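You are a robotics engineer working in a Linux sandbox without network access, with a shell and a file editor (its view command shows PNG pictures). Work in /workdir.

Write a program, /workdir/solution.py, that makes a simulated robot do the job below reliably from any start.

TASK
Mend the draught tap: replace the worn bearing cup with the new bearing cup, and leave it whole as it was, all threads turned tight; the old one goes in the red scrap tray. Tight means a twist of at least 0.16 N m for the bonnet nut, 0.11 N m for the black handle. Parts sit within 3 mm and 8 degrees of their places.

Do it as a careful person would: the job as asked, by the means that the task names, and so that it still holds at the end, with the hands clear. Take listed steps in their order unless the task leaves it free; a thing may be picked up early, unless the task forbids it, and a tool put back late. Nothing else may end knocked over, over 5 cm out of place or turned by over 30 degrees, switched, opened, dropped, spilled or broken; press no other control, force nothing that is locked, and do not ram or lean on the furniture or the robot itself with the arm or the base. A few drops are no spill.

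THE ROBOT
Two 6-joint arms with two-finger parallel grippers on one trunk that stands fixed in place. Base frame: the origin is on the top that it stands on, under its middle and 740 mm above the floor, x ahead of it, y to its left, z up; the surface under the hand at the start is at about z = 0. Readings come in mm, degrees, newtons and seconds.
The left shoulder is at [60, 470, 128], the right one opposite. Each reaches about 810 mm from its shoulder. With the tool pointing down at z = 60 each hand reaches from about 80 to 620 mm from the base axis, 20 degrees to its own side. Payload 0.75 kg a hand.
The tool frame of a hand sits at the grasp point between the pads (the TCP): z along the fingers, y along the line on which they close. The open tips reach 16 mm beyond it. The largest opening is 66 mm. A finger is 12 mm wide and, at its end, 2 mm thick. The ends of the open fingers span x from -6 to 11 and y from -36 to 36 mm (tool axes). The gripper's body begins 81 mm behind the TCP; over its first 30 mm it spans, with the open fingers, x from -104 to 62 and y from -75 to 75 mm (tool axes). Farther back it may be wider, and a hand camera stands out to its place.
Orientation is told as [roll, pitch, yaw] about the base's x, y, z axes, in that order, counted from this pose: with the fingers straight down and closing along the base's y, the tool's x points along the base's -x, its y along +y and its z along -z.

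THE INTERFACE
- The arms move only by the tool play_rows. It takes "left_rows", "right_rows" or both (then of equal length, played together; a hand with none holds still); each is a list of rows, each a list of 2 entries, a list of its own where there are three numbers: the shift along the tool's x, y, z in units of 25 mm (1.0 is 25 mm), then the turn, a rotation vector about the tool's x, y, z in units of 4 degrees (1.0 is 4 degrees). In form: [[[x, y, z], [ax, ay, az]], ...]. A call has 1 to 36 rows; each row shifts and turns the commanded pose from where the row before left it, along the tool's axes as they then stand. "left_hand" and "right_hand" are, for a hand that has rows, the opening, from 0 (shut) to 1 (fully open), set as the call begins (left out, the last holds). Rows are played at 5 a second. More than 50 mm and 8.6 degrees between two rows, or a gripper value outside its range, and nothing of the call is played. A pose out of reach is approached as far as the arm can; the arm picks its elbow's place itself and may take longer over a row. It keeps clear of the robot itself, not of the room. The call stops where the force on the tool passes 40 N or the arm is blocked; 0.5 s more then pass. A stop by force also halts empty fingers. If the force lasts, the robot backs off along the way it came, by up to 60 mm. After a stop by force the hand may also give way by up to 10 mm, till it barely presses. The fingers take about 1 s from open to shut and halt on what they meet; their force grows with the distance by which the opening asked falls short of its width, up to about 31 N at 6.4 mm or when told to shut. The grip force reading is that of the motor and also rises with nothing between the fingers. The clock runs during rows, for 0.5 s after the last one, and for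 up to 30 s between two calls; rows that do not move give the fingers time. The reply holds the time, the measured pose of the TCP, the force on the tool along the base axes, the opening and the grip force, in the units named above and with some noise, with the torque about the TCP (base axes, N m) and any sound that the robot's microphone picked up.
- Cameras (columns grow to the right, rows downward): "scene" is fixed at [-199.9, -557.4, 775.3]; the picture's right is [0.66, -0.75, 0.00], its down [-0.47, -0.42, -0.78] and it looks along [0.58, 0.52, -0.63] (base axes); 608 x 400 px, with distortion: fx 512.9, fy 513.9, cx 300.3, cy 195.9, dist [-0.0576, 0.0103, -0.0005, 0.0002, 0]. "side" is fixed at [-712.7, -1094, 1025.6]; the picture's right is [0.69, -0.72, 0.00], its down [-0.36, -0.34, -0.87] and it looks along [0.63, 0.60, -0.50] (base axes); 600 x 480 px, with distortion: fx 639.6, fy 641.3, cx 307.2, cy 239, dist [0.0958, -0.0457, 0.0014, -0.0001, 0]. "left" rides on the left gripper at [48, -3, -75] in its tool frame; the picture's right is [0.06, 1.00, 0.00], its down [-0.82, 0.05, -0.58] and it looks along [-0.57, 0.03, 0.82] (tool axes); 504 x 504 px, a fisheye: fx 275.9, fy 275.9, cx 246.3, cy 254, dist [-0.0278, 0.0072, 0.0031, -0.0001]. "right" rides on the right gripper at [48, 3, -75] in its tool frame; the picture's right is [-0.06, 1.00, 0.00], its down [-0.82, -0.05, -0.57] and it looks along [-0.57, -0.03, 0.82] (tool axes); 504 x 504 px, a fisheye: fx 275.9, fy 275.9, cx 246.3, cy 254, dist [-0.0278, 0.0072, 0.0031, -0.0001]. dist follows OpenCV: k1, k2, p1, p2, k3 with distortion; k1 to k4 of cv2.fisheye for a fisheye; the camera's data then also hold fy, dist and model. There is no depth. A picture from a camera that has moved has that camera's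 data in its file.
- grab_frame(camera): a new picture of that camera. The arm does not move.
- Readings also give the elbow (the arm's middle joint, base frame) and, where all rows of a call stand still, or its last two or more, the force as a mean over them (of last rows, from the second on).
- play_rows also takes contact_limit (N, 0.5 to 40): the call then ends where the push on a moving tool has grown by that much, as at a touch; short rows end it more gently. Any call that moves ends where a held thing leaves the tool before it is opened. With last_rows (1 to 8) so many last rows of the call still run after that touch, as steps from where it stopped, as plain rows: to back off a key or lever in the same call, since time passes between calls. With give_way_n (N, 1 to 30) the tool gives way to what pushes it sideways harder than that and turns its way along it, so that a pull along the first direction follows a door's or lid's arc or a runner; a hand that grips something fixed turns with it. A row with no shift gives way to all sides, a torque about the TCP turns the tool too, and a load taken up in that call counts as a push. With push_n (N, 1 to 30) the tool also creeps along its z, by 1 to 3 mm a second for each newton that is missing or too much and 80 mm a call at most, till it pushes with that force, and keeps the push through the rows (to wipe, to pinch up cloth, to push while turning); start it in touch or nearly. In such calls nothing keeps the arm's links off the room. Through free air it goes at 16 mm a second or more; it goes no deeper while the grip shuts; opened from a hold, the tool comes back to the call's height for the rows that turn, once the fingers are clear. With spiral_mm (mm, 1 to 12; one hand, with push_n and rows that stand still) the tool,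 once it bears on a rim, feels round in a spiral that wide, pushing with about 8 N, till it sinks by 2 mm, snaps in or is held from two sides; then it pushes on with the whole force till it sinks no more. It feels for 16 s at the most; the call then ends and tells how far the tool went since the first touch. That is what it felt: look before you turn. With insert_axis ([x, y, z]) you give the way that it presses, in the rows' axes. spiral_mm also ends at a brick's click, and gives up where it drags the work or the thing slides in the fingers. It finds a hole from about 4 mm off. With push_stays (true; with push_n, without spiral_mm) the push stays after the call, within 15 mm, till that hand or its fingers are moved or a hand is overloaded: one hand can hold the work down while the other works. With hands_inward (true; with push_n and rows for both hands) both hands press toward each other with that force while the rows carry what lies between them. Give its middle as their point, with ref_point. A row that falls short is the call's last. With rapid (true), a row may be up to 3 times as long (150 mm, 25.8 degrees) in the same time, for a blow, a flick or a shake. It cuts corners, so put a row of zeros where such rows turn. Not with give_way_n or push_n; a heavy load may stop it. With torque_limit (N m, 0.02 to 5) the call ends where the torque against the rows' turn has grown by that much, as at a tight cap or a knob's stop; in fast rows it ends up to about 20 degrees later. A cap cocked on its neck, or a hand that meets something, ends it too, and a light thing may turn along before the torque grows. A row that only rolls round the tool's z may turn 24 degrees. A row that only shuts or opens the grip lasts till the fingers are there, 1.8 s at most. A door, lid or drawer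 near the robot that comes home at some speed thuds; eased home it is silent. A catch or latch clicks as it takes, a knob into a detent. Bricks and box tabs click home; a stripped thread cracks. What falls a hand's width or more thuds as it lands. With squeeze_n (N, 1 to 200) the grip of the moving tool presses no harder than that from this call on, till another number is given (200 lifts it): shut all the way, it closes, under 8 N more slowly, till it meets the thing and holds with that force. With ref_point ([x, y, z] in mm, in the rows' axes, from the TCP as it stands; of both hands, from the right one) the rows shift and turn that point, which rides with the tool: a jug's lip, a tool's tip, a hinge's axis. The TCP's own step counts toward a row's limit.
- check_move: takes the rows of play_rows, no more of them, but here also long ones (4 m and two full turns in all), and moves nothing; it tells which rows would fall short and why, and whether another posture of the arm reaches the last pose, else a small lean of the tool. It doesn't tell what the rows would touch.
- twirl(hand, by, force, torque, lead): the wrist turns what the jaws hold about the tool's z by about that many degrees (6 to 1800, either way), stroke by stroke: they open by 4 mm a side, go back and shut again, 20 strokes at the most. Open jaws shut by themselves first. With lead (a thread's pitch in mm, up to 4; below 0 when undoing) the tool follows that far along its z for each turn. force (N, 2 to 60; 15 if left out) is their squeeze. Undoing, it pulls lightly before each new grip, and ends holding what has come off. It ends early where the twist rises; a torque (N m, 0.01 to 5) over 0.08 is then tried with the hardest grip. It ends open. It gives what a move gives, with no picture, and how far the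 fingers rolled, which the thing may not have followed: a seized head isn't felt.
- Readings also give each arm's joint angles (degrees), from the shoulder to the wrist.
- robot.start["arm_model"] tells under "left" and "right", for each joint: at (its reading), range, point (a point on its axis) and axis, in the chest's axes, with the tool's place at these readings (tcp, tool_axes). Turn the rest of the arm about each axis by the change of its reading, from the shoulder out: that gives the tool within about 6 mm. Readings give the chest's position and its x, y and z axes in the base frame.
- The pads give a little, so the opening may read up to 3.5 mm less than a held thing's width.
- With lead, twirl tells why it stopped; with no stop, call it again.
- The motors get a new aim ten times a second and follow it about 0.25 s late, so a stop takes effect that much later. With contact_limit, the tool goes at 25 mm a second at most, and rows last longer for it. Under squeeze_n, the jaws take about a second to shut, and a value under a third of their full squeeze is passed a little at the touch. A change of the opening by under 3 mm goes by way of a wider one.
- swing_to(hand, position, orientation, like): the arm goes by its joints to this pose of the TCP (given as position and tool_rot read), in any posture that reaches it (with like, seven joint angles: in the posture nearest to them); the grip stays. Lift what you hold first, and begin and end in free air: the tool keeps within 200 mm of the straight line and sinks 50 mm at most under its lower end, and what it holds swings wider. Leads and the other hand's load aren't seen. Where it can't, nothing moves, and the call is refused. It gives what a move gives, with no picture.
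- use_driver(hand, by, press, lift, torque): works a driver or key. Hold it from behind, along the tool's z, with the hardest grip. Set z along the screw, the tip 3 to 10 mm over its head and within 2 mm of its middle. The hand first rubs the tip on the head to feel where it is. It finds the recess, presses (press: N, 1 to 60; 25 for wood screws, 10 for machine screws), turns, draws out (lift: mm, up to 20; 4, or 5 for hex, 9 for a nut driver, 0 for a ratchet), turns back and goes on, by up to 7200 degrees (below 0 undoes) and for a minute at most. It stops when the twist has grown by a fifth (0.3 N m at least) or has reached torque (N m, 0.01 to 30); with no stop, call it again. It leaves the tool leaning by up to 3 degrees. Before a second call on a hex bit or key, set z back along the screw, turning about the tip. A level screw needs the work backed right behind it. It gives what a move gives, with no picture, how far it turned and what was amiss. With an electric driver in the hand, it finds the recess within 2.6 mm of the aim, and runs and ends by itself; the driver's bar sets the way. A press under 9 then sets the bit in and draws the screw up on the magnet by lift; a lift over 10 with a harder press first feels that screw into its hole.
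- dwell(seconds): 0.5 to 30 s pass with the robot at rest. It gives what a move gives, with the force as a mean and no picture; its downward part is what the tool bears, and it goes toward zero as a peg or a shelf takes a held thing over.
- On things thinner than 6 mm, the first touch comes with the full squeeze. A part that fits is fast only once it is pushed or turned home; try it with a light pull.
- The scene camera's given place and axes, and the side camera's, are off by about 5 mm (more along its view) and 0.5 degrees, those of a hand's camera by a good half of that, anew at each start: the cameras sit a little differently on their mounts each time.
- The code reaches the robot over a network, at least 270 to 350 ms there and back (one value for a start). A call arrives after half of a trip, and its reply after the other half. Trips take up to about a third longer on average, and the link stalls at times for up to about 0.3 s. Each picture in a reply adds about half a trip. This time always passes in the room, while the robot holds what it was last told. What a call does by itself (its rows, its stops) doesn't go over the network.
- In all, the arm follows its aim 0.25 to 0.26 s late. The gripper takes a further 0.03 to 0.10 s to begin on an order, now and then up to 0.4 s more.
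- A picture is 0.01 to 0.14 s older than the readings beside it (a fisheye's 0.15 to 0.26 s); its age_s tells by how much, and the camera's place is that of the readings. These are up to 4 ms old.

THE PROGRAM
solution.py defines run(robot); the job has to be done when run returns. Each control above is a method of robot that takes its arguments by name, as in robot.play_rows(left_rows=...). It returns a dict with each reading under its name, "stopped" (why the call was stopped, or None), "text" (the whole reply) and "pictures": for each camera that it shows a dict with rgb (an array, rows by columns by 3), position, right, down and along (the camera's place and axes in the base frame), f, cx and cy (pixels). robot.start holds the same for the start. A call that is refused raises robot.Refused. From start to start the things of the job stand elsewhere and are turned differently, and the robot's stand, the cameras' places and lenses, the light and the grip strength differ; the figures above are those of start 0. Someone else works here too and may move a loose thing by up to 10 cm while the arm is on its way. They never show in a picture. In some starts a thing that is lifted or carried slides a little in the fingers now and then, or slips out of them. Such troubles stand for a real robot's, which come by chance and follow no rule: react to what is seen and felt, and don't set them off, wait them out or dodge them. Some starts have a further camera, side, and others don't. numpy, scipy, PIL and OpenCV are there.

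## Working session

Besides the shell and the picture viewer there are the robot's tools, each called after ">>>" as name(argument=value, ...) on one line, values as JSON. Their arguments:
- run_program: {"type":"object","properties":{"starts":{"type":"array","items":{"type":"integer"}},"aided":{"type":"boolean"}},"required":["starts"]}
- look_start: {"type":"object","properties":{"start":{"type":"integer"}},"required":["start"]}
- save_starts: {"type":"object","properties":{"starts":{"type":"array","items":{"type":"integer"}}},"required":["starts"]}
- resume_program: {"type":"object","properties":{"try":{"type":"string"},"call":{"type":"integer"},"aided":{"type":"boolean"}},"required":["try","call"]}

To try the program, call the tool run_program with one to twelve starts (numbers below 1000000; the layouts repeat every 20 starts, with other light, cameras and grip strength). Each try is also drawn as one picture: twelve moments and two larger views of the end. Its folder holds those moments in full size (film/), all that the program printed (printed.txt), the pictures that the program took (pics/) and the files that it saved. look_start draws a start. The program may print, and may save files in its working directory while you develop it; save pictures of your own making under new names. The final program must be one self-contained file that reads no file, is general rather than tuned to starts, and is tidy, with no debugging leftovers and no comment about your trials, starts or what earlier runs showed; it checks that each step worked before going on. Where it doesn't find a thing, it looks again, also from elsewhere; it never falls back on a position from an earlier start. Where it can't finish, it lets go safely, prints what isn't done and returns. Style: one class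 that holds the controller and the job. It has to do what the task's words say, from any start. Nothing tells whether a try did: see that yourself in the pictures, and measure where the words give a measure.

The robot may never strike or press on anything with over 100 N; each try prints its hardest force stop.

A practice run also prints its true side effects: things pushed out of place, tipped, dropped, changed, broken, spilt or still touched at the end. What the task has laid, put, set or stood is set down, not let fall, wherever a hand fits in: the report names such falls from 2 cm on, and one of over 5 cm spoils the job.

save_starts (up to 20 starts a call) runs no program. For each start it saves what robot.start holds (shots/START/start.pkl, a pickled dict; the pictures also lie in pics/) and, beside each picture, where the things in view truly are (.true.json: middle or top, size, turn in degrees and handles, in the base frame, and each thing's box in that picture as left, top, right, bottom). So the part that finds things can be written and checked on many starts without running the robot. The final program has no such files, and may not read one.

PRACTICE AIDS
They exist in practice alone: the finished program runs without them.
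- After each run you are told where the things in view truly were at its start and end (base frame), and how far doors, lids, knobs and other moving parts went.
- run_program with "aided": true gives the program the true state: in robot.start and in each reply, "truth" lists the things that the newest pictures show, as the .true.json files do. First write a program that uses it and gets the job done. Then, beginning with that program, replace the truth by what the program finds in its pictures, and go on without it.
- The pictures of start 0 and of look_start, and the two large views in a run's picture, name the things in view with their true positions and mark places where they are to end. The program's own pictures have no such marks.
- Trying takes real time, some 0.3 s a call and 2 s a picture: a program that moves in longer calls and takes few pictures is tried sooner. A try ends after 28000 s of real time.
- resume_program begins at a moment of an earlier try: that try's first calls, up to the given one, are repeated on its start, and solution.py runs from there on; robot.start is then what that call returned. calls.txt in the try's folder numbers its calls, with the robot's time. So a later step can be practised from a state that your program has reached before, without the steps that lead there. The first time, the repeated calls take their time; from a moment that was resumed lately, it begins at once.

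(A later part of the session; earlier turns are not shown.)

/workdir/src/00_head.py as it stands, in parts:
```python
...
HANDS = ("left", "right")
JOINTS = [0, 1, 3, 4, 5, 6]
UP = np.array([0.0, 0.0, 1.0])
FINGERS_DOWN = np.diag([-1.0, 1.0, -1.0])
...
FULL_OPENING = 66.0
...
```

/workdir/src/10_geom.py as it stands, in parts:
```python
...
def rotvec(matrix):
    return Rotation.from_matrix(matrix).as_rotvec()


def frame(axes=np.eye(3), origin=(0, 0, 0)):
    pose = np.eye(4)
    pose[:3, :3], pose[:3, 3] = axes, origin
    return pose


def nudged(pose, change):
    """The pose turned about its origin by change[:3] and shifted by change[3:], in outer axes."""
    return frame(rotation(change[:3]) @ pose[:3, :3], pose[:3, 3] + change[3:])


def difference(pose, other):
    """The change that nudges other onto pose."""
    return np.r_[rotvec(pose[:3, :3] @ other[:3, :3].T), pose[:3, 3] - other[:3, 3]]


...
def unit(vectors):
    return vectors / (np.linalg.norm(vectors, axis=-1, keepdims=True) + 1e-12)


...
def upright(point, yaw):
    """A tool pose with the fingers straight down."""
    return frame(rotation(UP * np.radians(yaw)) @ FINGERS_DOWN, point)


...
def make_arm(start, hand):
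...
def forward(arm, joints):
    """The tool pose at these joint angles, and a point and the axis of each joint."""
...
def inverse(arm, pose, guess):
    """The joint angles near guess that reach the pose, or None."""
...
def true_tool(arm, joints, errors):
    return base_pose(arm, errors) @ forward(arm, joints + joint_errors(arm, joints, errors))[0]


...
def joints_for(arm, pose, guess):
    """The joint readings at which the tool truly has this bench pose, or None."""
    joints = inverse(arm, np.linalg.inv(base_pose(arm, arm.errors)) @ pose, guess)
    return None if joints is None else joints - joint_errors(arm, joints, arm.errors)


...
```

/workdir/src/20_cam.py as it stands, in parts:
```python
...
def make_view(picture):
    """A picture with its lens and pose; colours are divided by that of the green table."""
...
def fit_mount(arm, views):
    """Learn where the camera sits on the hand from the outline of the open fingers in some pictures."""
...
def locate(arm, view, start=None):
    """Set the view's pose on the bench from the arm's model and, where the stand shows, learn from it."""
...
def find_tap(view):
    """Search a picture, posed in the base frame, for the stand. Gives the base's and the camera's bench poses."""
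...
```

```bash
cd /workdir && ls . src dev runs && cat src/00_head.py src/10_geom.py
```

```text
.:
dev
pics
runs
shots
solution.py
src
start0

dev:
X1.pkl
a.png
b.png
ba1.py
base.py
cal0.pkl
cal1.py
cal2.py
cal5.pkl
core.py
e1.py
f1.py
f2.py
f3.py
g1.py
kin.py
lay.py
mos.py
o1.py
scenes.png
t1.py
t2.py
t3.py
vis.py

runs:
002_start0
003_start0
004_start0
004_start5

src:
00_head.py
10_geom.py
20_cam.py
"""Replace the bearing cup of the draught tap.

All lengths are in mm. Work is planned in the bench frame: its origin is on the table under the
lever, x runs from the spout to the back plate, z is up. Each arm keeps a Kalman estimate of its
own errors (joint offsets, sag, camera mount, place of the bench) from pictures of the tap's plate.
"""
import itertools
from types import SimpleNamespace

import cv2
import numpy as np
from scipy import ndimage
from scipy.spatial.transform import Rotation

HANDS = ("left", "right")
JOINTS = [0, 1, 3, 4, 5, 6]
UP = np.array([0.0, 0.0, 1.0])
FINGERS_DOWN = np.diag([-1.0, 1.0, -1.0])
STILL = [[0, 0, 0], [0, 0, 0]]
FULL_OPENING = 66.0
TIP = 16.4

# The tap's stand, in the bench frame.
PLATE = (-55.3, 75.3, -55.3, 55.3, 5.0)
BACK_PLATE = (58.0, 66.0, -26.0, 26.0, 91.0)
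SCREWS = np.array([[-44.3, -44, 5.0], [-44.3, 44, 5.0], [62.7, 44, 5.0], [62.7, -44, 5.0]])

# An arm's errors: joint offsets, camera mount, sag per N m, and the base's place on the bench.
OFFSETS, MOUNT, SAG, BASE = slice(0, 6), slice(6, 12), slice(12, 16), slice(16, 22)
ERROR_SPREAD = np.r_[np.radians([1, 1, 1, 2.5, 2.5, 4]), np.radians([0.45] * 3), 2.5, 2.5, 4,
                     np.radians([0.2, 0.2, 0.4, 0.4]), np.radians([0.3, 0.3, 4]), 30, 30, 5]
PLAY_SPREAD = np.r_[np.radians([0.08] * 3), 0.35, 0.35, 0.35]


# ---------------------------------------------------------------- geometry

def rotation(vector):
    return cv2.Rodrigues(np.asarray(vector, float))[0]


def rotvec(matrix):
    return Rotation.from_matrix(matrix).as_rotvec()


def frame(axes=np.eye(3), origin=(0, 0, 0)):
    pose = np.eye(4)
    pose[:3, :3], pose[:3, 3] = axes, origin
    return pose


def nudged(pose, change):
    """The pose turned about its origin by change[:3] and shifted by change[3:], in outer axes."""
    return frame(rotation(change[:3]) @ pose[:3, :3], pose[:3, 3] + change[3:])


def difference(pose, other):
    """The change that nudges other onto pose."""
    return np.r_[rotvec(pose[:3, :3] @ other[:3, :3].T), pose[:3, 3] - other[:3, 3]]


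def apply(pose, points):
    return np.asarray(points, float) @ pose[:3, :3].T + pose[:3, 3]


def unit(vectors):
    return vectors / (np.linalg.norm(vectors, axis=-1, keepdims=True) + 1e-12)


def square_up(matrix):
    u, _, v = np.linalg.svd(np.asarray(matrix, float))
    return u @ v


def upright(point, yaw):
    """A tool pose with the fingers straight down."""
    return frame(rotation(UP * np.radians(yaw)) @ FINGERS_DOWN, point)


def jacobian(function, x, steps):
    base = function(x)
    return np.stack([(function(x + step) - base) / step.sum() for step in np.diag(steps)], -1)


def robust_fit(residuals, x, steps, mean, information, scale, rounds=5):
    """Gauss-Newton with Cauchy weights and a Gaussian prior; gives the estimate and its covariance."""
    for _ in range(rounds):
        r, slope = residuals(x), jacobian(residuals, x, steps)
        weighted = slope.T / (1 + (r / scale) ** 2)
        covariance = np.linalg.inv(weighted @ slope + information)
        x = x - covariance @ (weighted @ r + information @ (x - mean))
    return x, covariance


def rectangle(x0, x1, y0, y1, z, spacing):
    """Points on a level rectangle's sides, clear of its corners, with their outward normals."""
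    points, normals = [], []
    corners = np.array([[x0, y0, z], [x1, y0, z], [x1, y1, z], [x0, y1, z], [x0, y0, z]], float)
    for a, b in zip(corners, corners[1:]):
        length, along = np.linalg.norm(b - a), unit(b - a)
        for s in np.linspace(4, length - 4, int(length / spacing)):
            points.append(a + s * along)
            normals.append(np.cross(along, UP))
    return np.array(points), np.array(normals)


# ---------------------------------------------------------------- arm model

def make_arm(start, hand):
    model, chest = start["arm_model"][hand], np.array(start["chest position"], float)
    side = 1 if hand == "left" else -1
    camera_axes = [[0.0599 * side, -0.8167, -0.574], [0.9982, 0.0491 * side, 0.0344 * side], [0, -0.575, 0.8181]]
    return SimpleNamespace(
        name=hand, side=side,
        zero=np.radians(np.array(model["at"])[JOINTS]),
        limits=np.radians(np.array(model["range"])[JOINTS]),
        points=np.array(model["point"])[JOINTS] + chest,
        axes=unit(np.array(model["axis"])[JOINTS]),
        home=frame(square_up(np.transpose(model["tool_axes"])), np.array(model["tcp"]) + chest),
        camera=frame(square_up(camera_axes), [47.7, -3.0 * side, -75.4]),
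        bench=np.eye(4), errors=np.zeros(len(ERROR_SPREAD)), covariance=np.diag(ERROR_SPREAD ** 2),
        joints=np.radians(np.array(start[hand + "_joint angles"])[JOINTS]))


def forward(arm, joints):
    """The tool pose at these joint angles, and a point and the axis of each joint."""
    pose, points, axes = np.eye(4), [], []
    for point, axis, angle in zip(arm.points, arm.axes, joints - arm.zero):
        points.append(apply(pose, point))
        axes.append(pose[:3, :3] @ axis)
        turn = rotation(axis * angle)
        pose = pose @ frame(turn, point - turn @ point)
    return pose @ arm.home, np.array(points), np.array(axes)


def inverse(arm, pose, guess):
    """The joint angles near guess that reach the pose, or None."""
    joints = np.array(guess, float)
    for _ in range(40):
        reached, points, axes = forward(arm, joints)
        miss = difference(pose, reached)
        if np.abs(miss[:3]).max() < 1e-6 and np.abs(miss[3:]).max() < 1e-3:
            return joints
        slope = np.vstack([axes.T, np.cross(axes, reached[:3, 3] - points).T])
        step = np.linalg.lstsq(slope, miss, rcond=None)[0]
        joints += step / max(1, np.abs(step).max() / 0.3)
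    return None


def joint_errors(arm, joints, errors):
    """How far the true joint angles lie from the read ones: fixed offsets plus sag under weight."""
    pose, points, axes = forward(arm, joints)
    centres = np.array([points[1] + points[2], points[2] + points[4], points[4] + pose[:3, 3]]) / 2
    weights = np.outer([-0.008, -0.007, -0.010], UP)
    loads = [np.cross(centres[k:] - points[j], weights[k:]).sum(0) @ axes[j]
             for j, k in ((1, 0), (2, 1), (3, 2), (4, 2))]
    return errors[OFFSETS] + np.r_[0, errors[SAG] * loads, 0]


def base_pose(arm, errors):
    return frame(rotation(errors[BASE][:3]), errors[BASE][3:]) @ arm.bench


def true_tool(arm, joints, errors):
    return base_pose(arm, errors) @ forward(arm, joints + joint_errors(arm, joints, errors))[0]


def true_camera(arm, joints, errors):
    return true_tool(arm, joints, errors) @ nudged(arm.camera, errors[MOUNT])


def joints_for(arm, pose, guess):
    """The joint readings at which the tool truly has this bench pose, or None."""
    joints = inverse(arm, np.linalg.inv(base_pose(arm, arm.errors)) @ pose, guess)
    return None if joints is None else joints - joint_errors(arm, joints, arm.errors)


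def learn(arm, slope, prior, change, posterior):
    """Fold a fit of some quantities that depend on the errors into the arm's estimate."""
    gain = arm.covariance @ slope.T @ np.linalg.inv(prior)
    arm.errors = arm.errors + gain @ change
    covariance = arm.covariance - gain @ (prior - posterior) @ gain.T
    arm.covariance = (covariance + covariance.T) / 2
```

```bash
cd /workdir && cat src/20_cam.py dev/core.py dev/base.py dev/t3.py dev/mos.py
```

```text
# ---------------------------------------------------------------- pictures

def make_view(picture):
    """A picture with its lens and pose; colours are divided by that of the green table."""
    rgb = picture["rgb"].astype(np.float32) + 2
    pixels = rgb[::4, ::4].reshape(-1, 3)
    pixels = pixels[(pixels[:, 1] > 35) & (pixels[:, 1] < 254)]
    greenness = pixels[:, 1] / (pixels[:, 0] + pixels[:, 2])
    table = np.median(pixels[greenness > np.percentile(greenness, 75)], 0)
    colour = rgb / table
    axes = square_up(np.transpose([picture["right"], picture["down"], picture["along"]]))
    return SimpleNamespace(
        colour=colour, white=257 / table, pose=frame(axes, picture["position"]),
        focal=np.array([picture["f"], picture.get("fy", picture["f"])]),
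        centre=np.array([picture["cx"], picture["cy"]]),
        dist=np.array(picture.get("dist", np.zeros(5)), float), fisheye=picture.get("model") == "fisheye")


def is_table(colour):
    red, green, blue = np.moveaxis(colour, -1, 0)
    return (np.abs(red / green - 1) < 0.13) & (np.abs(blue / green - 1) < 0.1) & (green > 0.4)


def lens_scale(view, angle):
    return 1 + sum(k * angle ** (2 * n + 2) for n, k in enumerate(view.dist[:4]))


def project(view, points, pose=None):
    pose = view.pose if pose is None else pose
    local = (np.asarray(points, float) - pose[:3, 3]) @ pose[:3, :3]
    if view.fisheye:
        radius = np.linalg.norm(local[..., :2], axis=-1, keepdims=True) + 1e-9
        angle = np.minimum(np.arctan2(radius, local[..., 2:]), 1.6)
        flat = local[..., :2] / radius * angle * lens_scale(view, angle)
    else:
        flat = np.clip(local[..., :2] / np.maximum(local[..., 2:], 1), -1.5, 1.5)
        square = (flat ** 2).sum(-1, keepdims=True)
        flat = flat * (1 + view.dist[0] * square + view.dist[1] * square ** 2)
    return flat * view.focal + view.centre


def rays(view, pixels):
    seen = (np.asarray(pixels, float) - view.centre) / view.focal
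    size = np.linalg.norm(seen, axis=-1, keepdims=True) + 1e-9
    true = size
    for _ in range(6):
        true = size / (lens_scale(view, true) if view.fisheye
                       else 1 + view.dist[0] * true ** 2 + view.dist[1] * true ** 4)
    angle = true if view.fisheye else np.arctan(true)
    return np.concatenate([seen / size * np.sin(angle), np.cos(angle)], -1) @ view.pose[:3, :3].T


def on_level(view, pixels, height):
    direction = rays(view, pixels)
    return view.pose[:3, 3] + direction * (height - view.pose[2, 3]) / np.minimum(direction[..., 2:], -1e-3)


def in_picture(view, pixels, margin=6):
    height, width = view.colour.shape[:2]
    inside = (pixels > margin).all(-1) & (pixels < [width - 1 - margin, height - 1 - margin]).all(-1)
    return inside & (np.linalg.norm(pixels - view.centre, axis=-1) < (285 - margin if view.fisheye else 1e4))


def sample(image, pixels):
    if image.ndim == 3:
        return np.stack([sample(image[..., k], pixels) for k in range(image.shape[2])], -1)
    return ndimage.map_coordinates(image, [pixels[..., 1], pixels[..., 0]], order=1, mode="nearest")


def outline_normals(view, points, tangents, inner, pose=None):
    """Pixels of outline points and the picture's normals there, pointing away from the inner points."""
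    pixels = project(view, points, pose)
    along = unit(project(view, points + 0.1 * tangents, pose) - pixels)
    normals = np.stack([along[:, 1], -along[:, 0]], 1)
    return pixels, normals * np.sign(((pixels - project(view, inner, pose)) * normals).sum(1, keepdims=True))


def find_edges(image, pixels, normals, reach):
    """Along each normal, the place within reach where the image rises most steeply, and that slope."""
    step, pad = 0.25, 6
    offsets = np.arange(-reach - pad * step, reach + pad * step + 1e-6, step)
    profiles = sample(image, pixels[:, None] + normals[:, None] * offsets[:, None])
    slopes = ndimage.gaussian_filter1d(profiles, 0.6 / step, axis=1, order=1, mode="nearest") / step
    if slopes.ndim == 3:
        slopes = np.linalg.norm(slopes, axis=-1)
    best, index = slopes[:, pad:-pad].argmax(1) + pad, np.arange(len(pixels))
    before, peak, after = (slopes[index, best + k] for k in (-1, 0, 1))
    found = offsets[best] + step * np.clip(0.5 * (before - after) / (before - 2 * peak + after - 1e-9), -1, 1)
    return pixels + normals * found[:, None], peak * ((peak >= before) & (peak >= after))


def bright_spot(image, pixel, radius):
    """The middle of the bright spot near a pixel, and how far it stands out."""
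    grid = np.mgrid[-1:1:25j, -1:1:25j].reshape(2, -1).T
    grid = grid[np.linalg.norm(grid, axis=1) <= 1]
    rim = np.linalg.norm(grid, axis=1) > 0.8
    for _ in range(5):
        values = sample(image, pixel + radius * grid)
        ground = np.median(values[rim])
        contrast = np.percentile(values, 95) - ground
        weights = np.clip((values - ground) / (contrast + 1e-6) - 0.15, 0, 0.4) + 1e-9
        pixel = pixel + radius * weights @ grid / weights.sum()
    return pixel, contrast if np.percentile(values[rim], 85) - ground < 0.5 * contrast else 0


# ---------------------------------------------------------------- the fingers and the stand as landmarks

def finger_outline(opening):
    """Points on the outline of both fingers as the hand's camera sees it, with tangents and inner points."""
    points, tangents = [], []
    for side in (-1, 1):
        face = side * opening / 2
        for start, direction, steps in (
                ([-0.93, face, TIP], [-0.167, 0, -1], np.linspace(3, 50, 12)),
                ([-0.93, face, TIP], [1, 0, 0], np.linspace(2, 7.8, 6)),
                ([8.81, face + side * 1.69, TIP], [0.263, side * 0.207, -1], np.linspace(3, 35, 12))):
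            points += [np.add(start, np.multiply(direction, s)) for s in steps]
            tangents += [direction] * len(steps)
    points = np.array(points)
    inner = np.c_[np.full(len(points), 5.0), np.sign(points[:, 1]) * opening / 2, np.minimum(points[:, 2], 8)]
    return points, np.array(tangents, float), inner


def fit_mount(arm, views):
    """Learn where the camera sits on the hand from the outline of the open fingers in some pictures."""
    lens = views[0]
    shade = np.log(np.max([view.colour[..., 1] for view in views], 0) + 0.25)
    points, tangents, inner = finger_outline(FULL_OPENING)
    pixels, normals = outline_normals(lens, points, tangents, inner, arm.camera)
    shifts = np.mgrid[-7:7.1:0.7, -6:6.1:0.75, -11:11.1:1.0].reshape(3, -1).T
    trials, smooth = project(lens, points - shifts[:, None], arm.camera), ndimage.gaussian_filter(shade, 1)
    contrast = np.clip(sample(smooth, trials + 2.5 * normals) - sample(smooth, trials - 2.5 * normals), -1, 0.7)
    mount, prior = np.r_[0, 0, 0, shifts[contrast.sum(1).argmax()]], arm.covariance[MOUNT, MOUNT]
    for reach in (4, 2, 1.5):
        pixels, normals = outline_normals(lens, points, tangents, inner, nudged(arm.camera, mount))
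        found, slopes = find_edges(np.exp(shade / 2), pixels, normals, reach)
        good = slopes > 0.05

        def misses(change):
            return ((project(lens, points, nudged(arm.camera, change)) - found) * normals).sum(1)[good] / 0.4
        mount, posterior = robust_fit(misses, mount, PLAY_SPREAD / 10, arm.errors[MOUNT], np.linalg.inv(prior), reach)
    if (np.abs(misses(mount)) < 1.5).sum() < 0.7 * len(points):
        return False
    learn(arm, np.eye(len(arm.errors))[MOUNT], prior, mount - arm.errors[MOUNT], posterior)
    return True


def stand_marks(view, pose, reach):
    """Screws and edges of the stand near their expected pixels: points, pixels, normals and weights."""
    green, marks = view.colour[..., 1], []
    for screw in SCREWS:
        pixel = project(view, screw, pose)
        if in_picture(view, pixel, 10):
            found, contrast = bright_spot(green, pixel, 6.5 * view.focal[0] / np.linalg.norm(screw - pose[:3, 3]))
            if contrast > 0.25 and np.linalg.norm(found - pixel) < reach + 1:
                marks += [(screw, found, normal, 1 / 0.3) for normal in np.eye(2)]
    points, outward = rectangle(*PLATE, 8)
    points[((pose[:3, 3] - points) * outward).sum(1) > 0, 2] = 0
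    pixels, normals = outline_normals(view, points, np.cross(outward, UP), points - outward, pose)
    found, slopes = find_edges(green, pixels, normals, reach)
    inside = sample(view.colour, found - 3.5 * normals)
    good = (in_picture(view, pixels) & (slopes > 0.05) & is_table(sample(view.colour, found + 3 * normals))
            & ~is_table(inside) & (inside[:, 1] > 0.17))
    marks += [(p, f, n, 1 / 0.6) for p, f, n in zip(points[good], found[good], normals[good])]
    return [np.array(column) for column in zip(*marks)] if marks else None


def fit_stand(view, prior, start=np.zeros(6), reaches=(6, 3, 2)):
    """The change of the view's pose that lays the stand over its picture, or None where too little shows."""
    change = start
    for reach in reaches:
        marks = stand_marks(view, nudged(view.pose, change), reach)
        if marks is None:
            return None
        points, found, normals, weights = marks

        def misses(trial):
            return ((project(view, points, nudged(view.pose, trial)) - found) * normals).sum(1) * weights
        change, posterior = robust_fit(misses, change, PLAY_SPREAD / 10, 0, np.linalg.inv(prior), reach / 2)
    agree = np.abs(misses(change)) < 1.5
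    if agree.sum() < 16 or agree.mean() < 0.6:
        return None
    return SimpleNamespace(change=change, posterior=posterior, support=int(agree.sum()))


def locate(arm, view, start=None):
    """Set the view's pose on the bench from the arm's model and, where the stand shows, learn from it."""
    view.pose = true_camera(arm, view.joints, arm.errors)
    slope = jacobian(lambda errors: difference(true_camera(arm, view.joints, errors), view.pose),
                     arm.errors, ERROR_SPREAD / 100)
    prior = slope @ arm.covariance @ slope.T + np.diag(PLAY_SPREAD ** 2)
    fit = fit_stand(view, prior, np.zeros(6) if start is None else difference(start, view.pose))
    if fit is not None:
        learn(arm, slope, prior, fit.change, fit.posterior)
        view.pose = nudged(view.pose, fit.change)
    view.tool = view.pose @ np.linalg.inv(nudged(arm.camera, arm.errors[MOUNT]))
    return fit


def tap_likeness(view, pose):
    """How well the handle and the back plate show where they would stand, and not at the other end."""
    angles = np.linspace(0, 2 * np.pi, 8, endpoint=False)
    handle = np.array([[7 * np.cos(a), 7 * np.sin(a), z] for a in angles for z in range(160, 211, 10)])
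    back = np.array([[62, y, z] for y in range(-22, 23, 11) for z in range(60, 90, 7)], float)
    pixels = project(view, np.vstack([handle, back]), pose)
    colour = sample(view.colour, pixels)
    return np.mean(in_picture(view, pixels) * np.where(is_table(colour), -2, colour[:, 1] < 0.8))


def find_tap(view):
    """Search a picture, posed in the base frame, for the stand. Gives the base's and the camera's bench poses."""
    grey = view.colour.min(2)
    spots = ndimage.gaussian_filter(grey, 1.2) - ndimage.gaussian_filter(grey, 3.5)
    rows, columns = np.nonzero((spots == ndimage.maximum_filter(spots, 7)) & (spots > 0.05))
    pixels = np.c_[columns, rows].astype(float)
    angles = np.linspace(0, 2 * np.pi, 12, endpoint=False)
    places = on_level(view, pixels, PLATE[4])
    around = sample(view.colour, project(view, places[:, None] + 7.5 * np.c_[np.cos(angles), np.sin(angles), 0 * angles]))
    plain = (~is_table(around) & (np.abs(around[..., 0] / around[..., 2] - 1) < 0.25)).mean(1) > 0.7
    keep = plain & (np.linalg.norm(places[:, :2] - [300, 0], axis=1) < 450) & (around[..., 1].std(1) < 0.15)
    order = np.argsort(-spots[rows, columns][keep])[:30]
    pixels, places = pixels[keep][order], places[keep][order]
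    guesses = {}
    for (i, j), (a, b) in itertools.product(itertools.permutations(range(len(places)), 2), ((0, 1), (1, 2), (2, 3), (3, 0))):
        seen, true = places[j] - places[i], SCREWS[b] - SCREWS[a]
        if abs(np.linalg.norm(seen) / np.linalg.norm(true) - 1) > 0.13:
            continue
        turn = rotation(UP * (np.arctan2(true[1], true[0]) - np.arctan2(seen[1], seen[0])))
        bench = frame(turn, (SCREWS[a] + SCREWS[b] - turn @ (places[i] + places[j])) / 2)
        distances = np.linalg.norm(apply(bench, places)[:, None] - SCREWS, axis=2)
        pairs = tuple((k, distances[:, k].argmin()) for k in range(4) if distances[:, k].min() < 14)
        if len(pairs) >= 3:
            guesses[pairs] = bench
    prior, best = np.diag(np.r_[np.radians([3, 3, 6]), 25, 25, 6] ** 2), None
    for pairs, bench in guesses.items():
        screws, spots_used = map(list, zip(*pairs))
        trial = SimpleNamespace(**{**vars(view), "pose": bench @ view.pose})
        change, _ = robust_fit(
            lambda c: (project(trial, SCREWS[screws], nudged(trial.pose, c)) - pixels[spots_used]).ravel(),
            np.zeros(6), PLAY_SPREAD / 10, 0, np.linalg.inv(prior), 10)
        fit = fit_stand(trial, prior, change, (4, 2))
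        if fit is not None and fit.support >= 28:
            pose = nudged(trial.pose, fit.change)
            likeness = tap_likeness(view, pose)
            if likeness > 0.3 and (best is None or likeness + fit.support / 50 > best[0]):
                best = (likeness + fit.support / 50, bench, pose)
    return best and best[1:]

import glob,pickle,json,os
for f in sorted(glob.glob('/workdir/src/[0-2]*.py')): exec(compile(open(f).read(),f,'exec'))
np.set_printoptions(linewidth=200,suppress=True,precision=2)
def rpy(v): return Rotation.from_euler('xyz',v,degrees=True).as_matrix()@FINGERS_DOWN
def hview(arm,st,pic):
    h=arm.name; v0=make_view(st['pictures'][h]); off=(v0.pose@np.linalg.inv(arm.camera))[:3,3]-st[h+'_position']
    v=make_view(pic); T=v.pose@np.linalg.inv(arm.camera); T[:3,3]-=off; v.joints=inverse(arm,T,arm.joints); v.rgb=pic['rgb']; return v
def save(f,rgb): cv2.imwrite(f,np.ascontiguousarray(rgb[:,:,::-1]))
def truth(S):
    d={}
    for f in glob.glob(f'/workdir/shots/{S}/pics/*.true.json'):
        for t in json.load(open(f))['things']: d[t['name']]=t
    return d
import numpy as np, cv2, pickle, time
from scipy.spatial.transform import Rotation as Rot
R0=np.diag([-1.,1.,-1.])
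def rpy2R(rpy): return Rot.from_euler('xyz',rpy,degrees=True).as_matrix()@R0
def R2rpy(R): return Rot.from_matrix(R@R0).as_euler('xyz',degrees=True)
class Base:
    def __init__(s,robot):
        s.r=robot; s.last=robot.start; s.n=0
        s.cmd={h:[np.array(robot.start[h+'_position'],float),rpy2R(robot.start[h+'_tool_rot'])] for h in('left','right')}
    def pose(s,h): return np.array(s.last[h+'_position'],float),rpy2R(s.last[h+'_tool_rot'])
    def rows(s,h,p,R,step=30,ang=7,p0=None,R0_=None):
        p0,Ra=s.cmd[h]
        rv=Rot.from_matrix(Ra.T@R).as_rotvec()
        n=int(max(1,np.ceil(np.linalg.norm(p-p0)/step),np.ceil(np.degrees(np.linalg.norm(rv))/ang)))
        out=[]
        for i in range(n):
            Ri=Ra@Rot.from_rotvec(rv*i/n).as_matrix()
            out.append([(Ri.T@(p-p0)/n/25).tolist(),(np.degrees(rv)/n/4).tolist()])
        return out
    def go(s,h,p,rpy,step=30,ang=7,hold=0,**kw):
        p=np.array(p,float);R=rpy2R(rpy) if np.shape(rpy)==(3,) else rpy
        rows=s.rows(h,p,R,step,ang)+[[[0,0,0],[0,0,0]]]*hold
        for i in range(0,len(rows),36):
            s.last=s.r.play_rows(**{h+'_rows':rows[i:i+36]},**kw)
        s.cmd[h]=[p,R]
        s.show(h,f'go {np.round(p,1)} {np.round(R2rpy(R),1)}')
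        return s.last
    def show(s,h,tag=''):
        l=s.last
        print(tag,'->t',l['t'],l[h+'_position'],l[h+'_tool_rot'],'F',l[h+'_force'],'T',l[h+'_torque'],'open',l[h+'_opening'],l[h+'_finger_force'],'J',l[h+'_joint angles'],'stop',l['stopped'],list(l.get('pictures',{})))
    def snap(s,cam,name):
        r=s.r.grab_frame(camera=cam)
        p=r['pictures'][cam]
        pickle.dump(dict(r),open(f'{name}.pkl','wb'))
        cv2.imwrite(name+'.png',p['rgb'][:,:,::-1])
        return r
def run(robot):
    b=Base(robot); b.show=lambda *a:None
    t0=time.time()
    T={t['name']:t for t in robot.start['truth']}
    tap=np.array(T['black handle']['centre'][:2]+[0.])
    d={h:np.hypot(*(tap[:2]-[60,y])) for h,y in(('left',470),('right',-470))}
    h=min(d,key=d.get); o='left' if h=='right' else 'right'; sg=1 if h=='left' else -1
    b.go(o,[260,-sg*330,280],[0,0,0])
    k=0
    def shot(dp,rpy):
        nonlocal k
        p=tap+[dp[0],dp[1]*sg,dp[2]]
        r=b.go(h,p,[rpy[0]*sg,rpy[1],rpy[2]*sg],hold=2)
        q=robot.grab_frame(camera=h); pickle.dump(dict(r,pictures=q['pictures'],hand=h,tap=tap),open(f'c{k:02d}.pkl','wb')); k+=1
    shot([-30,60,260],[0,0,0]); shot([-20,40,250],[0,0,-60]); shot([-20,40,250],[0,0,-120]); shot([-20,40,250],[0,0,-60]);shot([-20,40,250],[0,0,40])
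    shot([0,0,250],[-15,0,0]); shot([0,60,250],[0,-15,0]); shot([0,60,250],[0,15,0]); shot([-60,120,250],[-15,0,-60])
    shot([-100,100,250],[0,0,-45]); shot([-100,100,170],[0,0,-45]); shot([-100,100,100],[0,0,-45]);shot([-110,110,50],[0,0,-45])
    shot([-110,0,150],[0,0,0]); shot([-120,0,60],[0,0,0]); shot([-120,0,150],[0,0,0]); shot([-100,120,150],[0,0,-45]); shot([0,120,150],[0,0,-90]); shot([0,120,70],[0,0,-90])
    shot([0,120,150],[0,0,-90]); shot([0,120,250],[0,0,-90]); shot([-30,60,260],[0,0,0])
    Z=[[0,0,0],[0,0,0]]
    rng=np.random.default_rng(0)
    P0=tap+[-100,100*sg,160]
    b.go(h,P0,[0,0,0])
    def path(pts):
        p,R=b.cmd[h]; rows=[]
        for q in pts: rows.append([(R.T@(q-p)/25).tolist(),[0,0,0]]); p=q
        b.cmd[h][0]=p; b.last=robot.play_rows(**{h+'_rows':rows}); return np.array(b.last[h+'_position'])-p,np.array(b.last[h+'_tool_rot'])
    rad=P0-[60,sg*470,0]; rad[2]=0; rad/=np.linalg.norm(rad); tan=np.cross([0,0,1],rad); B=np.array([rad,tan,[0,0,1]])
    for mode in ['approach','approachfast','dither1','dither2','spiral']:
        E=[]
        for i in range(5):
            P=P0+rng.uniform(-3,3,3)
            if mode=='approach': v=np.array([-8,8,16.])@B; pts=[P+v*u for u in(.7,1.2,1,.8,.6,.4,.2,0,0)]
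            if mode=='approachfast': v=np.array([-8,8,16.])@B; pts=[P+v*u for u in(.7,1.2,1,.5,0,0)]
            if mode=='dither1': v=np.array([4,4,8.])@B; pts=[P+v*(-1)**j*(1-j/10) for j in range(11)]
            if mode=='dither2': v=np.array([3,4,8.])@B; pts=[P+v*(-1)**(j//2)*(1-j//2/7) for j in range(15)]
            if mode=='spiral': pts=[P+np.array([6*np.cos(j*np.pi/2),5*np.sin(j*np.pi/2),8*np.sin(j*np.pi/2)])@B*(1-j/14) for j in range(15)]
            e,r=path(pts); E.append(np.r_[B@e,r])
        print(mode,np.round(np.mean(E,0),2),np.round(np.std(E,0),2))
    print('real',time.time()-t0)
import sys,cv2,numpy as np
# mos.py out cols scale rot files...
out,cols,sc,rot=sys.argv[1],int(sys.argv[2]),float(sys.argv[3]),int(sys.argv[4])
ims=[]
for f in sys.argv[5:]:
    crop=None
    if '@' in f: f,c=f.split('@'); crop=list(map(int,c.split(',')))
    im=cv2.imread(f)
    if crop: im=im[crop[1]:crop[3],crop[0]:crop[2]]
    if rot: im=im[::-1,::-1]
    im=cv2.resize(im,None,fx=sc,fy=sc,interpolation=cv2.INTER_CUBIC if sc>1 else cv2.INTER_AREA)
    im=np.ascontiguousarray(im)
    cv2.putText(im,f.split('/')[-1][:-4],(3,14),0,0.5,(0,255,255),1)
    ims.append(im)
H=max(i.shape[0] for i in ims);W=max(i.shape[1] for i in ims)
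rows=(len(ims)+cols-1)//cols
M=np.zeros((rows*H,cols*W,3),np.uint8)
for k,i in enumerate(ims): M[k//cols*H:k//cols*H+i.shape[0],k%cols*W:k%cols*W+i.shape[1]]=i
cv2.imwrite(out,M)
```

View /workdir/start0/pics/000_scene.png

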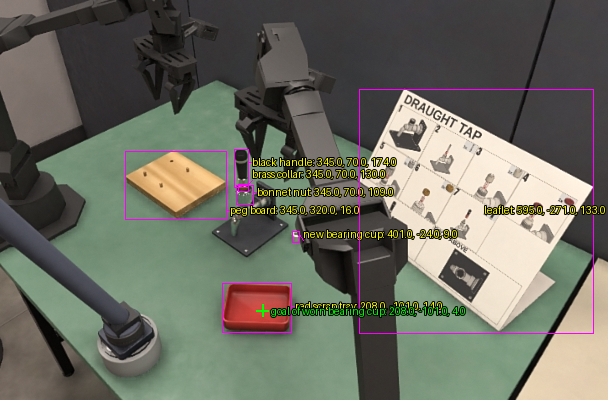

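```bash
cd /workdir && cat dev/e1.py; ls runs/004_start0 runs/004_start0/pics | head -80; cat runs/004_start0/calls.txt | head -20
```

```text
from core import *
import time
for S in range(20):
    st=pickle.load(open(f'../shots/{S}/start.pkl','rb')); o=[]
    for h in HANDS:
        arm=make_arm(st,h); v=hview(arm,st,st['pictures'][h]); t=time.time(); ok=fit_mount(arm,[v]); r=find_tap(v)
        if r: W=np.linalg.inv(r[0]); o+=[ok,np.round(W[:2,3]-truth(S)['black handle']['centre'][:2]),round(np.degrees(rotvec(W[:3,:3])[2]))]
        else: o+=[ok,None]
    print(S,*o,round(time.time()-t,1))
for S in (0,5):
    st=pickle.load(open(f'../shots/{S}/start.pkl','rb')); V=[]
    for k in range(22):
        r=pickle.load(open(f'../runs/004_start{S}/c{k:02d}.pkl','rb')); h=r['hand']
        if k==0: arm=make_arm(st,h)
        arm.joints=np.radians(np.array(r[h+'_joint angles'])[JOINTS]); V.append(hview(arm,st,r['pictures'][h]))
    print(fit_mount(arm,V[:3]),arm.errors[MOUNT]*[57,57,57,1,1,1],np.sqrt(np.diag(arm.covariance))[MOUNT]*[57,57,57,1,1,1])
    arm.bench,p=find_tap(V[0])
    for k,v in enumerate(V):
        T0=true_tool(arm,v.joints,arm.errors); f=locate(arm,v,p if k==0 else None)
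        print(k,v.tool[:3,3].round(),f and f.support,difference(v.tool,T0)*[57,57,57,1,1,1],'post',difference(v.tool,true_tool(arm,v.joints,arm.errors))[3:], f and np.sqrt(np.diag(f.posterior))*[57,57,57,1,1,1])
    print(arm.errors*np.r_[[57]*9,1,1,1,[57]*7,1,1,1])
runs/004_start0:
c00.pkl
c01.pkl
c02.pkl
c03.pkl
c04.pkl
c05.pkl
c06.pkl
c07.pkl
c08.pkl
c09.pkl
c10.pkl
c11.pkl
c12.pkl
c13.pkl
c14.pkl
c15.pkl
c16.pkl
c17.pkl
c18.pkl
c19.pkl
c20.pkl
c21.pkl
calls.txt
film
film.png
pics
printed.txt
solution.py

runs/004_start0/pics:
000_left.json
000_left.png
000_right.json
000_right.png
000_scene.json
000_scene.png
000_side.json
000_side.png
003_left.json
003_left.png
006_left.json
006_left.png
008_left.json
008_left.png
011_left.json
011_left.png
013_left.json
013_left.png
016_left.json
016_left.png
018_left.json
018_left.png
021_left.json
021_left.png
023_left.json
023_left.png
026_left.json
026_left.png
028_left.json
028_left.png
030_left.json
030_left.png
033_left.json
033_left.png
035_left.json
035_left.png
038_left.json
038_left.png
040_left.json
040_left.png
043_left.json
043_left.png
045_left.json
045_left.png
048_left.json
048_left.png
050_left.json
050_left.png
052_left.json
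1 2.5 s play_rows
2 4.4 s play_rows
3 4.7 s grab_frame
4 7.8 s play_rows
5 8.2 s grab_frame
6 11.4 s play_rows
7 11.7 s grab_frame
8 14.9 s play_rows
9 15.2 s grab_frame
10 19.6 s play_rows
11 19.9 s grab_frame
12 22.6 s play_rows
13 22.9 s grab_frame
14 25.1 s play_rows
15 25.4 s grab_frame
16 27.9 s play_rows
17 28.2 s grab_frame
18 31.4 s play_rows
19 31.7 s grab_frame
20 33.9 s play_rows
```

```bash
cd /workdir && cat > src/30_arm.py <<'EOF'


class TapMender:
    """The controller of both arms, and the job."""

    def __init__(self, robot):
        self.robot = robot
        self.arms = {hand: make_arm(robot.start, hand) for hand in HANDS}
        self.note(robot.start)
        for arm in self.arms.values():
            arm.aim = arm.read
            mounted = make_view(robot.start["pictures"][arm.name]).pose @ np.linalg.inv(arm.camera)
            arm.camera_offset = mounted[:3, 3] - arm.read[:3, 3]

    # ------------------------------------------------------------ readings and motion

    def note(self, reply):
        for arm in self.arms.values():
            if arm.name + "_position" in reply:
                turn = Rotation.from_euler("xyz", reply[arm.name + "_tool_rot"], degrees=True).as_matrix()
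                arm.read = frame(turn @ FINGERS_DOWN, reply[arm.name + "_position"])
                coarse = np.radians(np.array(reply[arm.name + "_joint angles"])[JOINTS])
                fine = inverse(arm, arm.read, coarse)
                arm.joints = coarse if fine is None else fine
                arm.opening = reply[arm.name + "_opening"]

    def call(self, control, **arguments):
        reply = getattr(self.robot, control)(**arguments)
        self.note(reply)
        return reply

    def tool(self, arm):
        """Where the tool truly is on the bench."""
        return true_tool(arm, arm.joints, arm.errors)

    def aim_for(self, arm, pose):
        joints = joints_for(arm, pose, arm.joints)
        if joints is None:
            raise Unfinished("a pose is out of reach")
        return forward(arm, joints)[0]

    def play(self, arm, aims, opening=None, **options):
        """Play one row for each aim; the reply of the last call made."""
        rows, previous = [], arm.aim
        for aim in aims:
            step = np.linalg.inv(previous) @ aim
            rows.append([(step[:3, 3] / 25).tolist(), (np.degrees(rotvec(step[:3, :3])) / 4).tolist()])
            previous = aim
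        if opening is not None:
            options[arm.name + "_hand"] = float(np.clip(opening / FULL_OPENING, 0, 1))
        for first in range(0, len(rows), 36):
            reply = self.call("play_rows", **{arm.name + "_rows": rows[first:first + 36]}, **options)
            if reply["stopped"]:
                break
        arm.aim = arm.read if reply["stopped"] or "push_n" in options else previous
        return reply

    def move(self, arm, *poses, pace=40, settle=False, **options):
        """Go through bench poses in straight lines, pace mm a row at most."""
        aims = [arm.aim]
        for pose in poses:
            aims += line(aims[-1], self.aim_for(arm, pose), pace)
        return self.play(arm, aims[1:] + (shrinking_spiral(arm, aims[-1]) if settle else []), **options)

    def look(self, arm):
        view = self.hand_view(arm, self.call("grab_frame", camera=arm.name)["pictures"][arm.name])
        view.fit = locate(arm, view)
        return view

    def hand_view(self, arm, picture):
        view = make_view(picture)
        read = nudged(view.pose @ np.linalg.inv(arm.camera), np.r_[0, 0, 0, -arm.camera_offset])
        fine = inverse(arm, read, arm.joints)
        view.joints = arm.joints if fine is None else fine
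        return view
EOF
cat >> src/10_geom.py <<'EOF'


def line(start, end, pace):
    """Poses from just after start to end, pace mm and 8 degrees apart at most."""
    change = difference(end, start)
    count = int(np.ceil(max(1, np.linalg.norm(change[3:]) / pace, np.degrees(np.linalg.norm(change[:3])) / 8)))
    return [nudged(start, change * (k + 1) / count) for k in range(count)]


def shrinking_spiral(arm, aim, rows=14):
    """Aims that shake the joints' friction out, so that the tool comes to rest close to the aim."""
    outward = unit((aim[:3, 3] - arm.points[1]) * [1, 1, 0])
    across = 5 * np.cross(UP, outward) + 8 * UP
    return [nudged(aim, np.r_[0, 0, 0, (6 * outward * np.cos(k * np.pi / 2) + across * np.sin(k * np.pi / 2)) * (1 - k / rows)])
            for k in range(rows + 1)]
EOF
cat >> src/00_head.py <<'EOF'


class Unfinished(Exception):
    """The job cannot go on."""
EOF
cat > dev/hooks.py <<'EOF'


import pickle, time, os
np.set_printoptions(linewidth=200, suppress=True, precision=2)


class Dev(TapMender):
    ncall = 0
    verbose = True

    def call(self, control, **a):
        r = TapMender.call(self, control, **a)
        self.ncall += 1
        self.last = r
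        if 'truth' in r:
            self.__dict__.setdefault('T', {}).update({t['name']: t for t in r['truth']})
        if control != 'grab_frame':
            self.t = r['t']
            if control != 'play_rows' or r['stopped'] or 'push_n' in a or 'torque_limit' in a:
                extra = [l for l in r['text'].split('\n') if not l.startswith(('left_', 'right_', 'chest', 't:'))]
                print(f'  [{self.ncall} t={r["t"]}]', control, {k: v for k, v in a.items() if 'rows' not in k}, '|', ' '.join(extra)[:400])
        return r

    def look(self, arm, tag=None):
        r = self.call("grab_frame", camera=arm.name)
        pic = r["pictures"][arm.name]
        view = self.hand_view(arm, pic)
        view.fit = locate(arm, view)
        name = f'v{self.ncall:03d}' + (f'_{tag}' if tag else '')
        cv2.imwrite(name + '.png', pic['rgb'][:, :, ::-1])
        pickle.dump(dict(pic={k: v for k, v in pic.items() if k != 'rgb'}, pose=view.pose, tool=view.tool, joints=view.joints, hand=arm.name,
                         opening=arm.opening, errors=arm.errors, bench=arm.bench, truth=r.get('truth')), open(name + '.pkl', 'wb'))
        return view

    def keep(self, tag):
        pickle.dump({k: v for k, v in self.__dict__.items() if k not in ('robot', 'last')}, open(f'state_{tag}.pkl', 'wb'))
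        print('STATE', tag, 'call', self.ncall)

    @classmethod
    def load(cls, robot, path):
        s = cls.__new__(cls)
        s.__dict__.update(pickle.load(open(path, 'rb')))
        s.robot = robot
        return s

    def show(self, arm, tag=''):
        T = self.tool(arm); l = self.last; h = arm.name
        e = Rotation.from_matrix(T[:3, :3] @ FINGERS_DOWN).as_euler('xyz', degrees=True)
        print(f'{self.ncall} {tag}', T[:3, 3].round(1), e.round(1), 'aim-read', difference(arm.aim, arm.read)[3:].round(1), 'F', l.get(h + '_force'), 'Tz', (l.get(h + '_torque') or [0, 0, 0])[2], 'open', arm.opening, l.get(h + '_finger_force'), 'q6', round(np.degrees(arm.joints[5])))

    def calibrate(self):
        st = self.robot.start
        T = {t['name']: t for t in st['truth']}
        tap = np.array(T['black handle']['centre'][:2])
        h = min(HANDS, key=lambda h: np.linalg.norm(tap - self.arms[h].points[1][:2]))
        arm = self.work = self.arms[h]; other = self.arms['left' if h == 'right' else 'right']; sg = arm.side
        self.move(other, upright([260, -sg * 330, 280], 0))
        views = []
        for dp, yaw in (((-30, 60, 260), 0), ((-20, 40, 250), -60), ((-20, 40, 250), -120)):
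            self.play(arm, line(arm.aim, upright([tap[0] + dp[0], tap[1] + sg * dp[1], dp[2]], sg * yaw), 40) + [upright([tap[0] + dp[0], tap[1] + sg * dp[1], dp[2]], sg * yaw)])
            views.append(self.hand_view(arm, self.call("grab_frame", camera=h)["pictures"][h]))
        print('mount', fit_mount(arm, views))
        arm.bench, p = find_tap(views[0])
        for k, v in enumerate(views): locate(arm, v, p if k == 0 else None)
        for dp, yaw in (((-100, 100, 200), -45), ((-110, 110, 60), -45), ((-130, 0, 150), 0), ((-100, 100, 230), -45), ((0, 130, 130), -90), ((0, 120, 240), -90)):
            P = upright([dp[0], sg * dp[1], dp[2]], sg * yaw)
            self.move(arm, P, P); self.look(arm, 'cal')
        return arm
EOF
cat > dev/build.sh <<'EOF'
#!/bin/bash
cd /workdir; cat src/*.py dev/hooks.py dev/$1 > solution.py; python3 -c "import ast;ast.parse(open('solution.py').read())"
EOF
chmod +x dev/build.sh
cat > dev/x1.py <<'EOF'


def run(robot):
    s = Dev(robot)
    arm = s.calibrate(); h = arm.name
    s.move(arm, upright([0, 0, 240], 0), settle=True); s.show(arm, 'above'); s.look(arm, 'above')
    s.keep('above')
    s.move(arm, upright([2, 0, 190], 0), pace=15, settle=True); s.show(arm, 'at'); s.look(arm, 'at')
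    s.keep('at')
    r = s.call('twirl', hand=h, by=-720, force=15, lead=-1.5); arm.aim = arm.read
    print(r['text']); s.show(arm, 'twirled'); s.look(arm, 'tw')
    s.keep('tw1')
EOF
dev/build.sh x1.py
```

```text
(no output)
```

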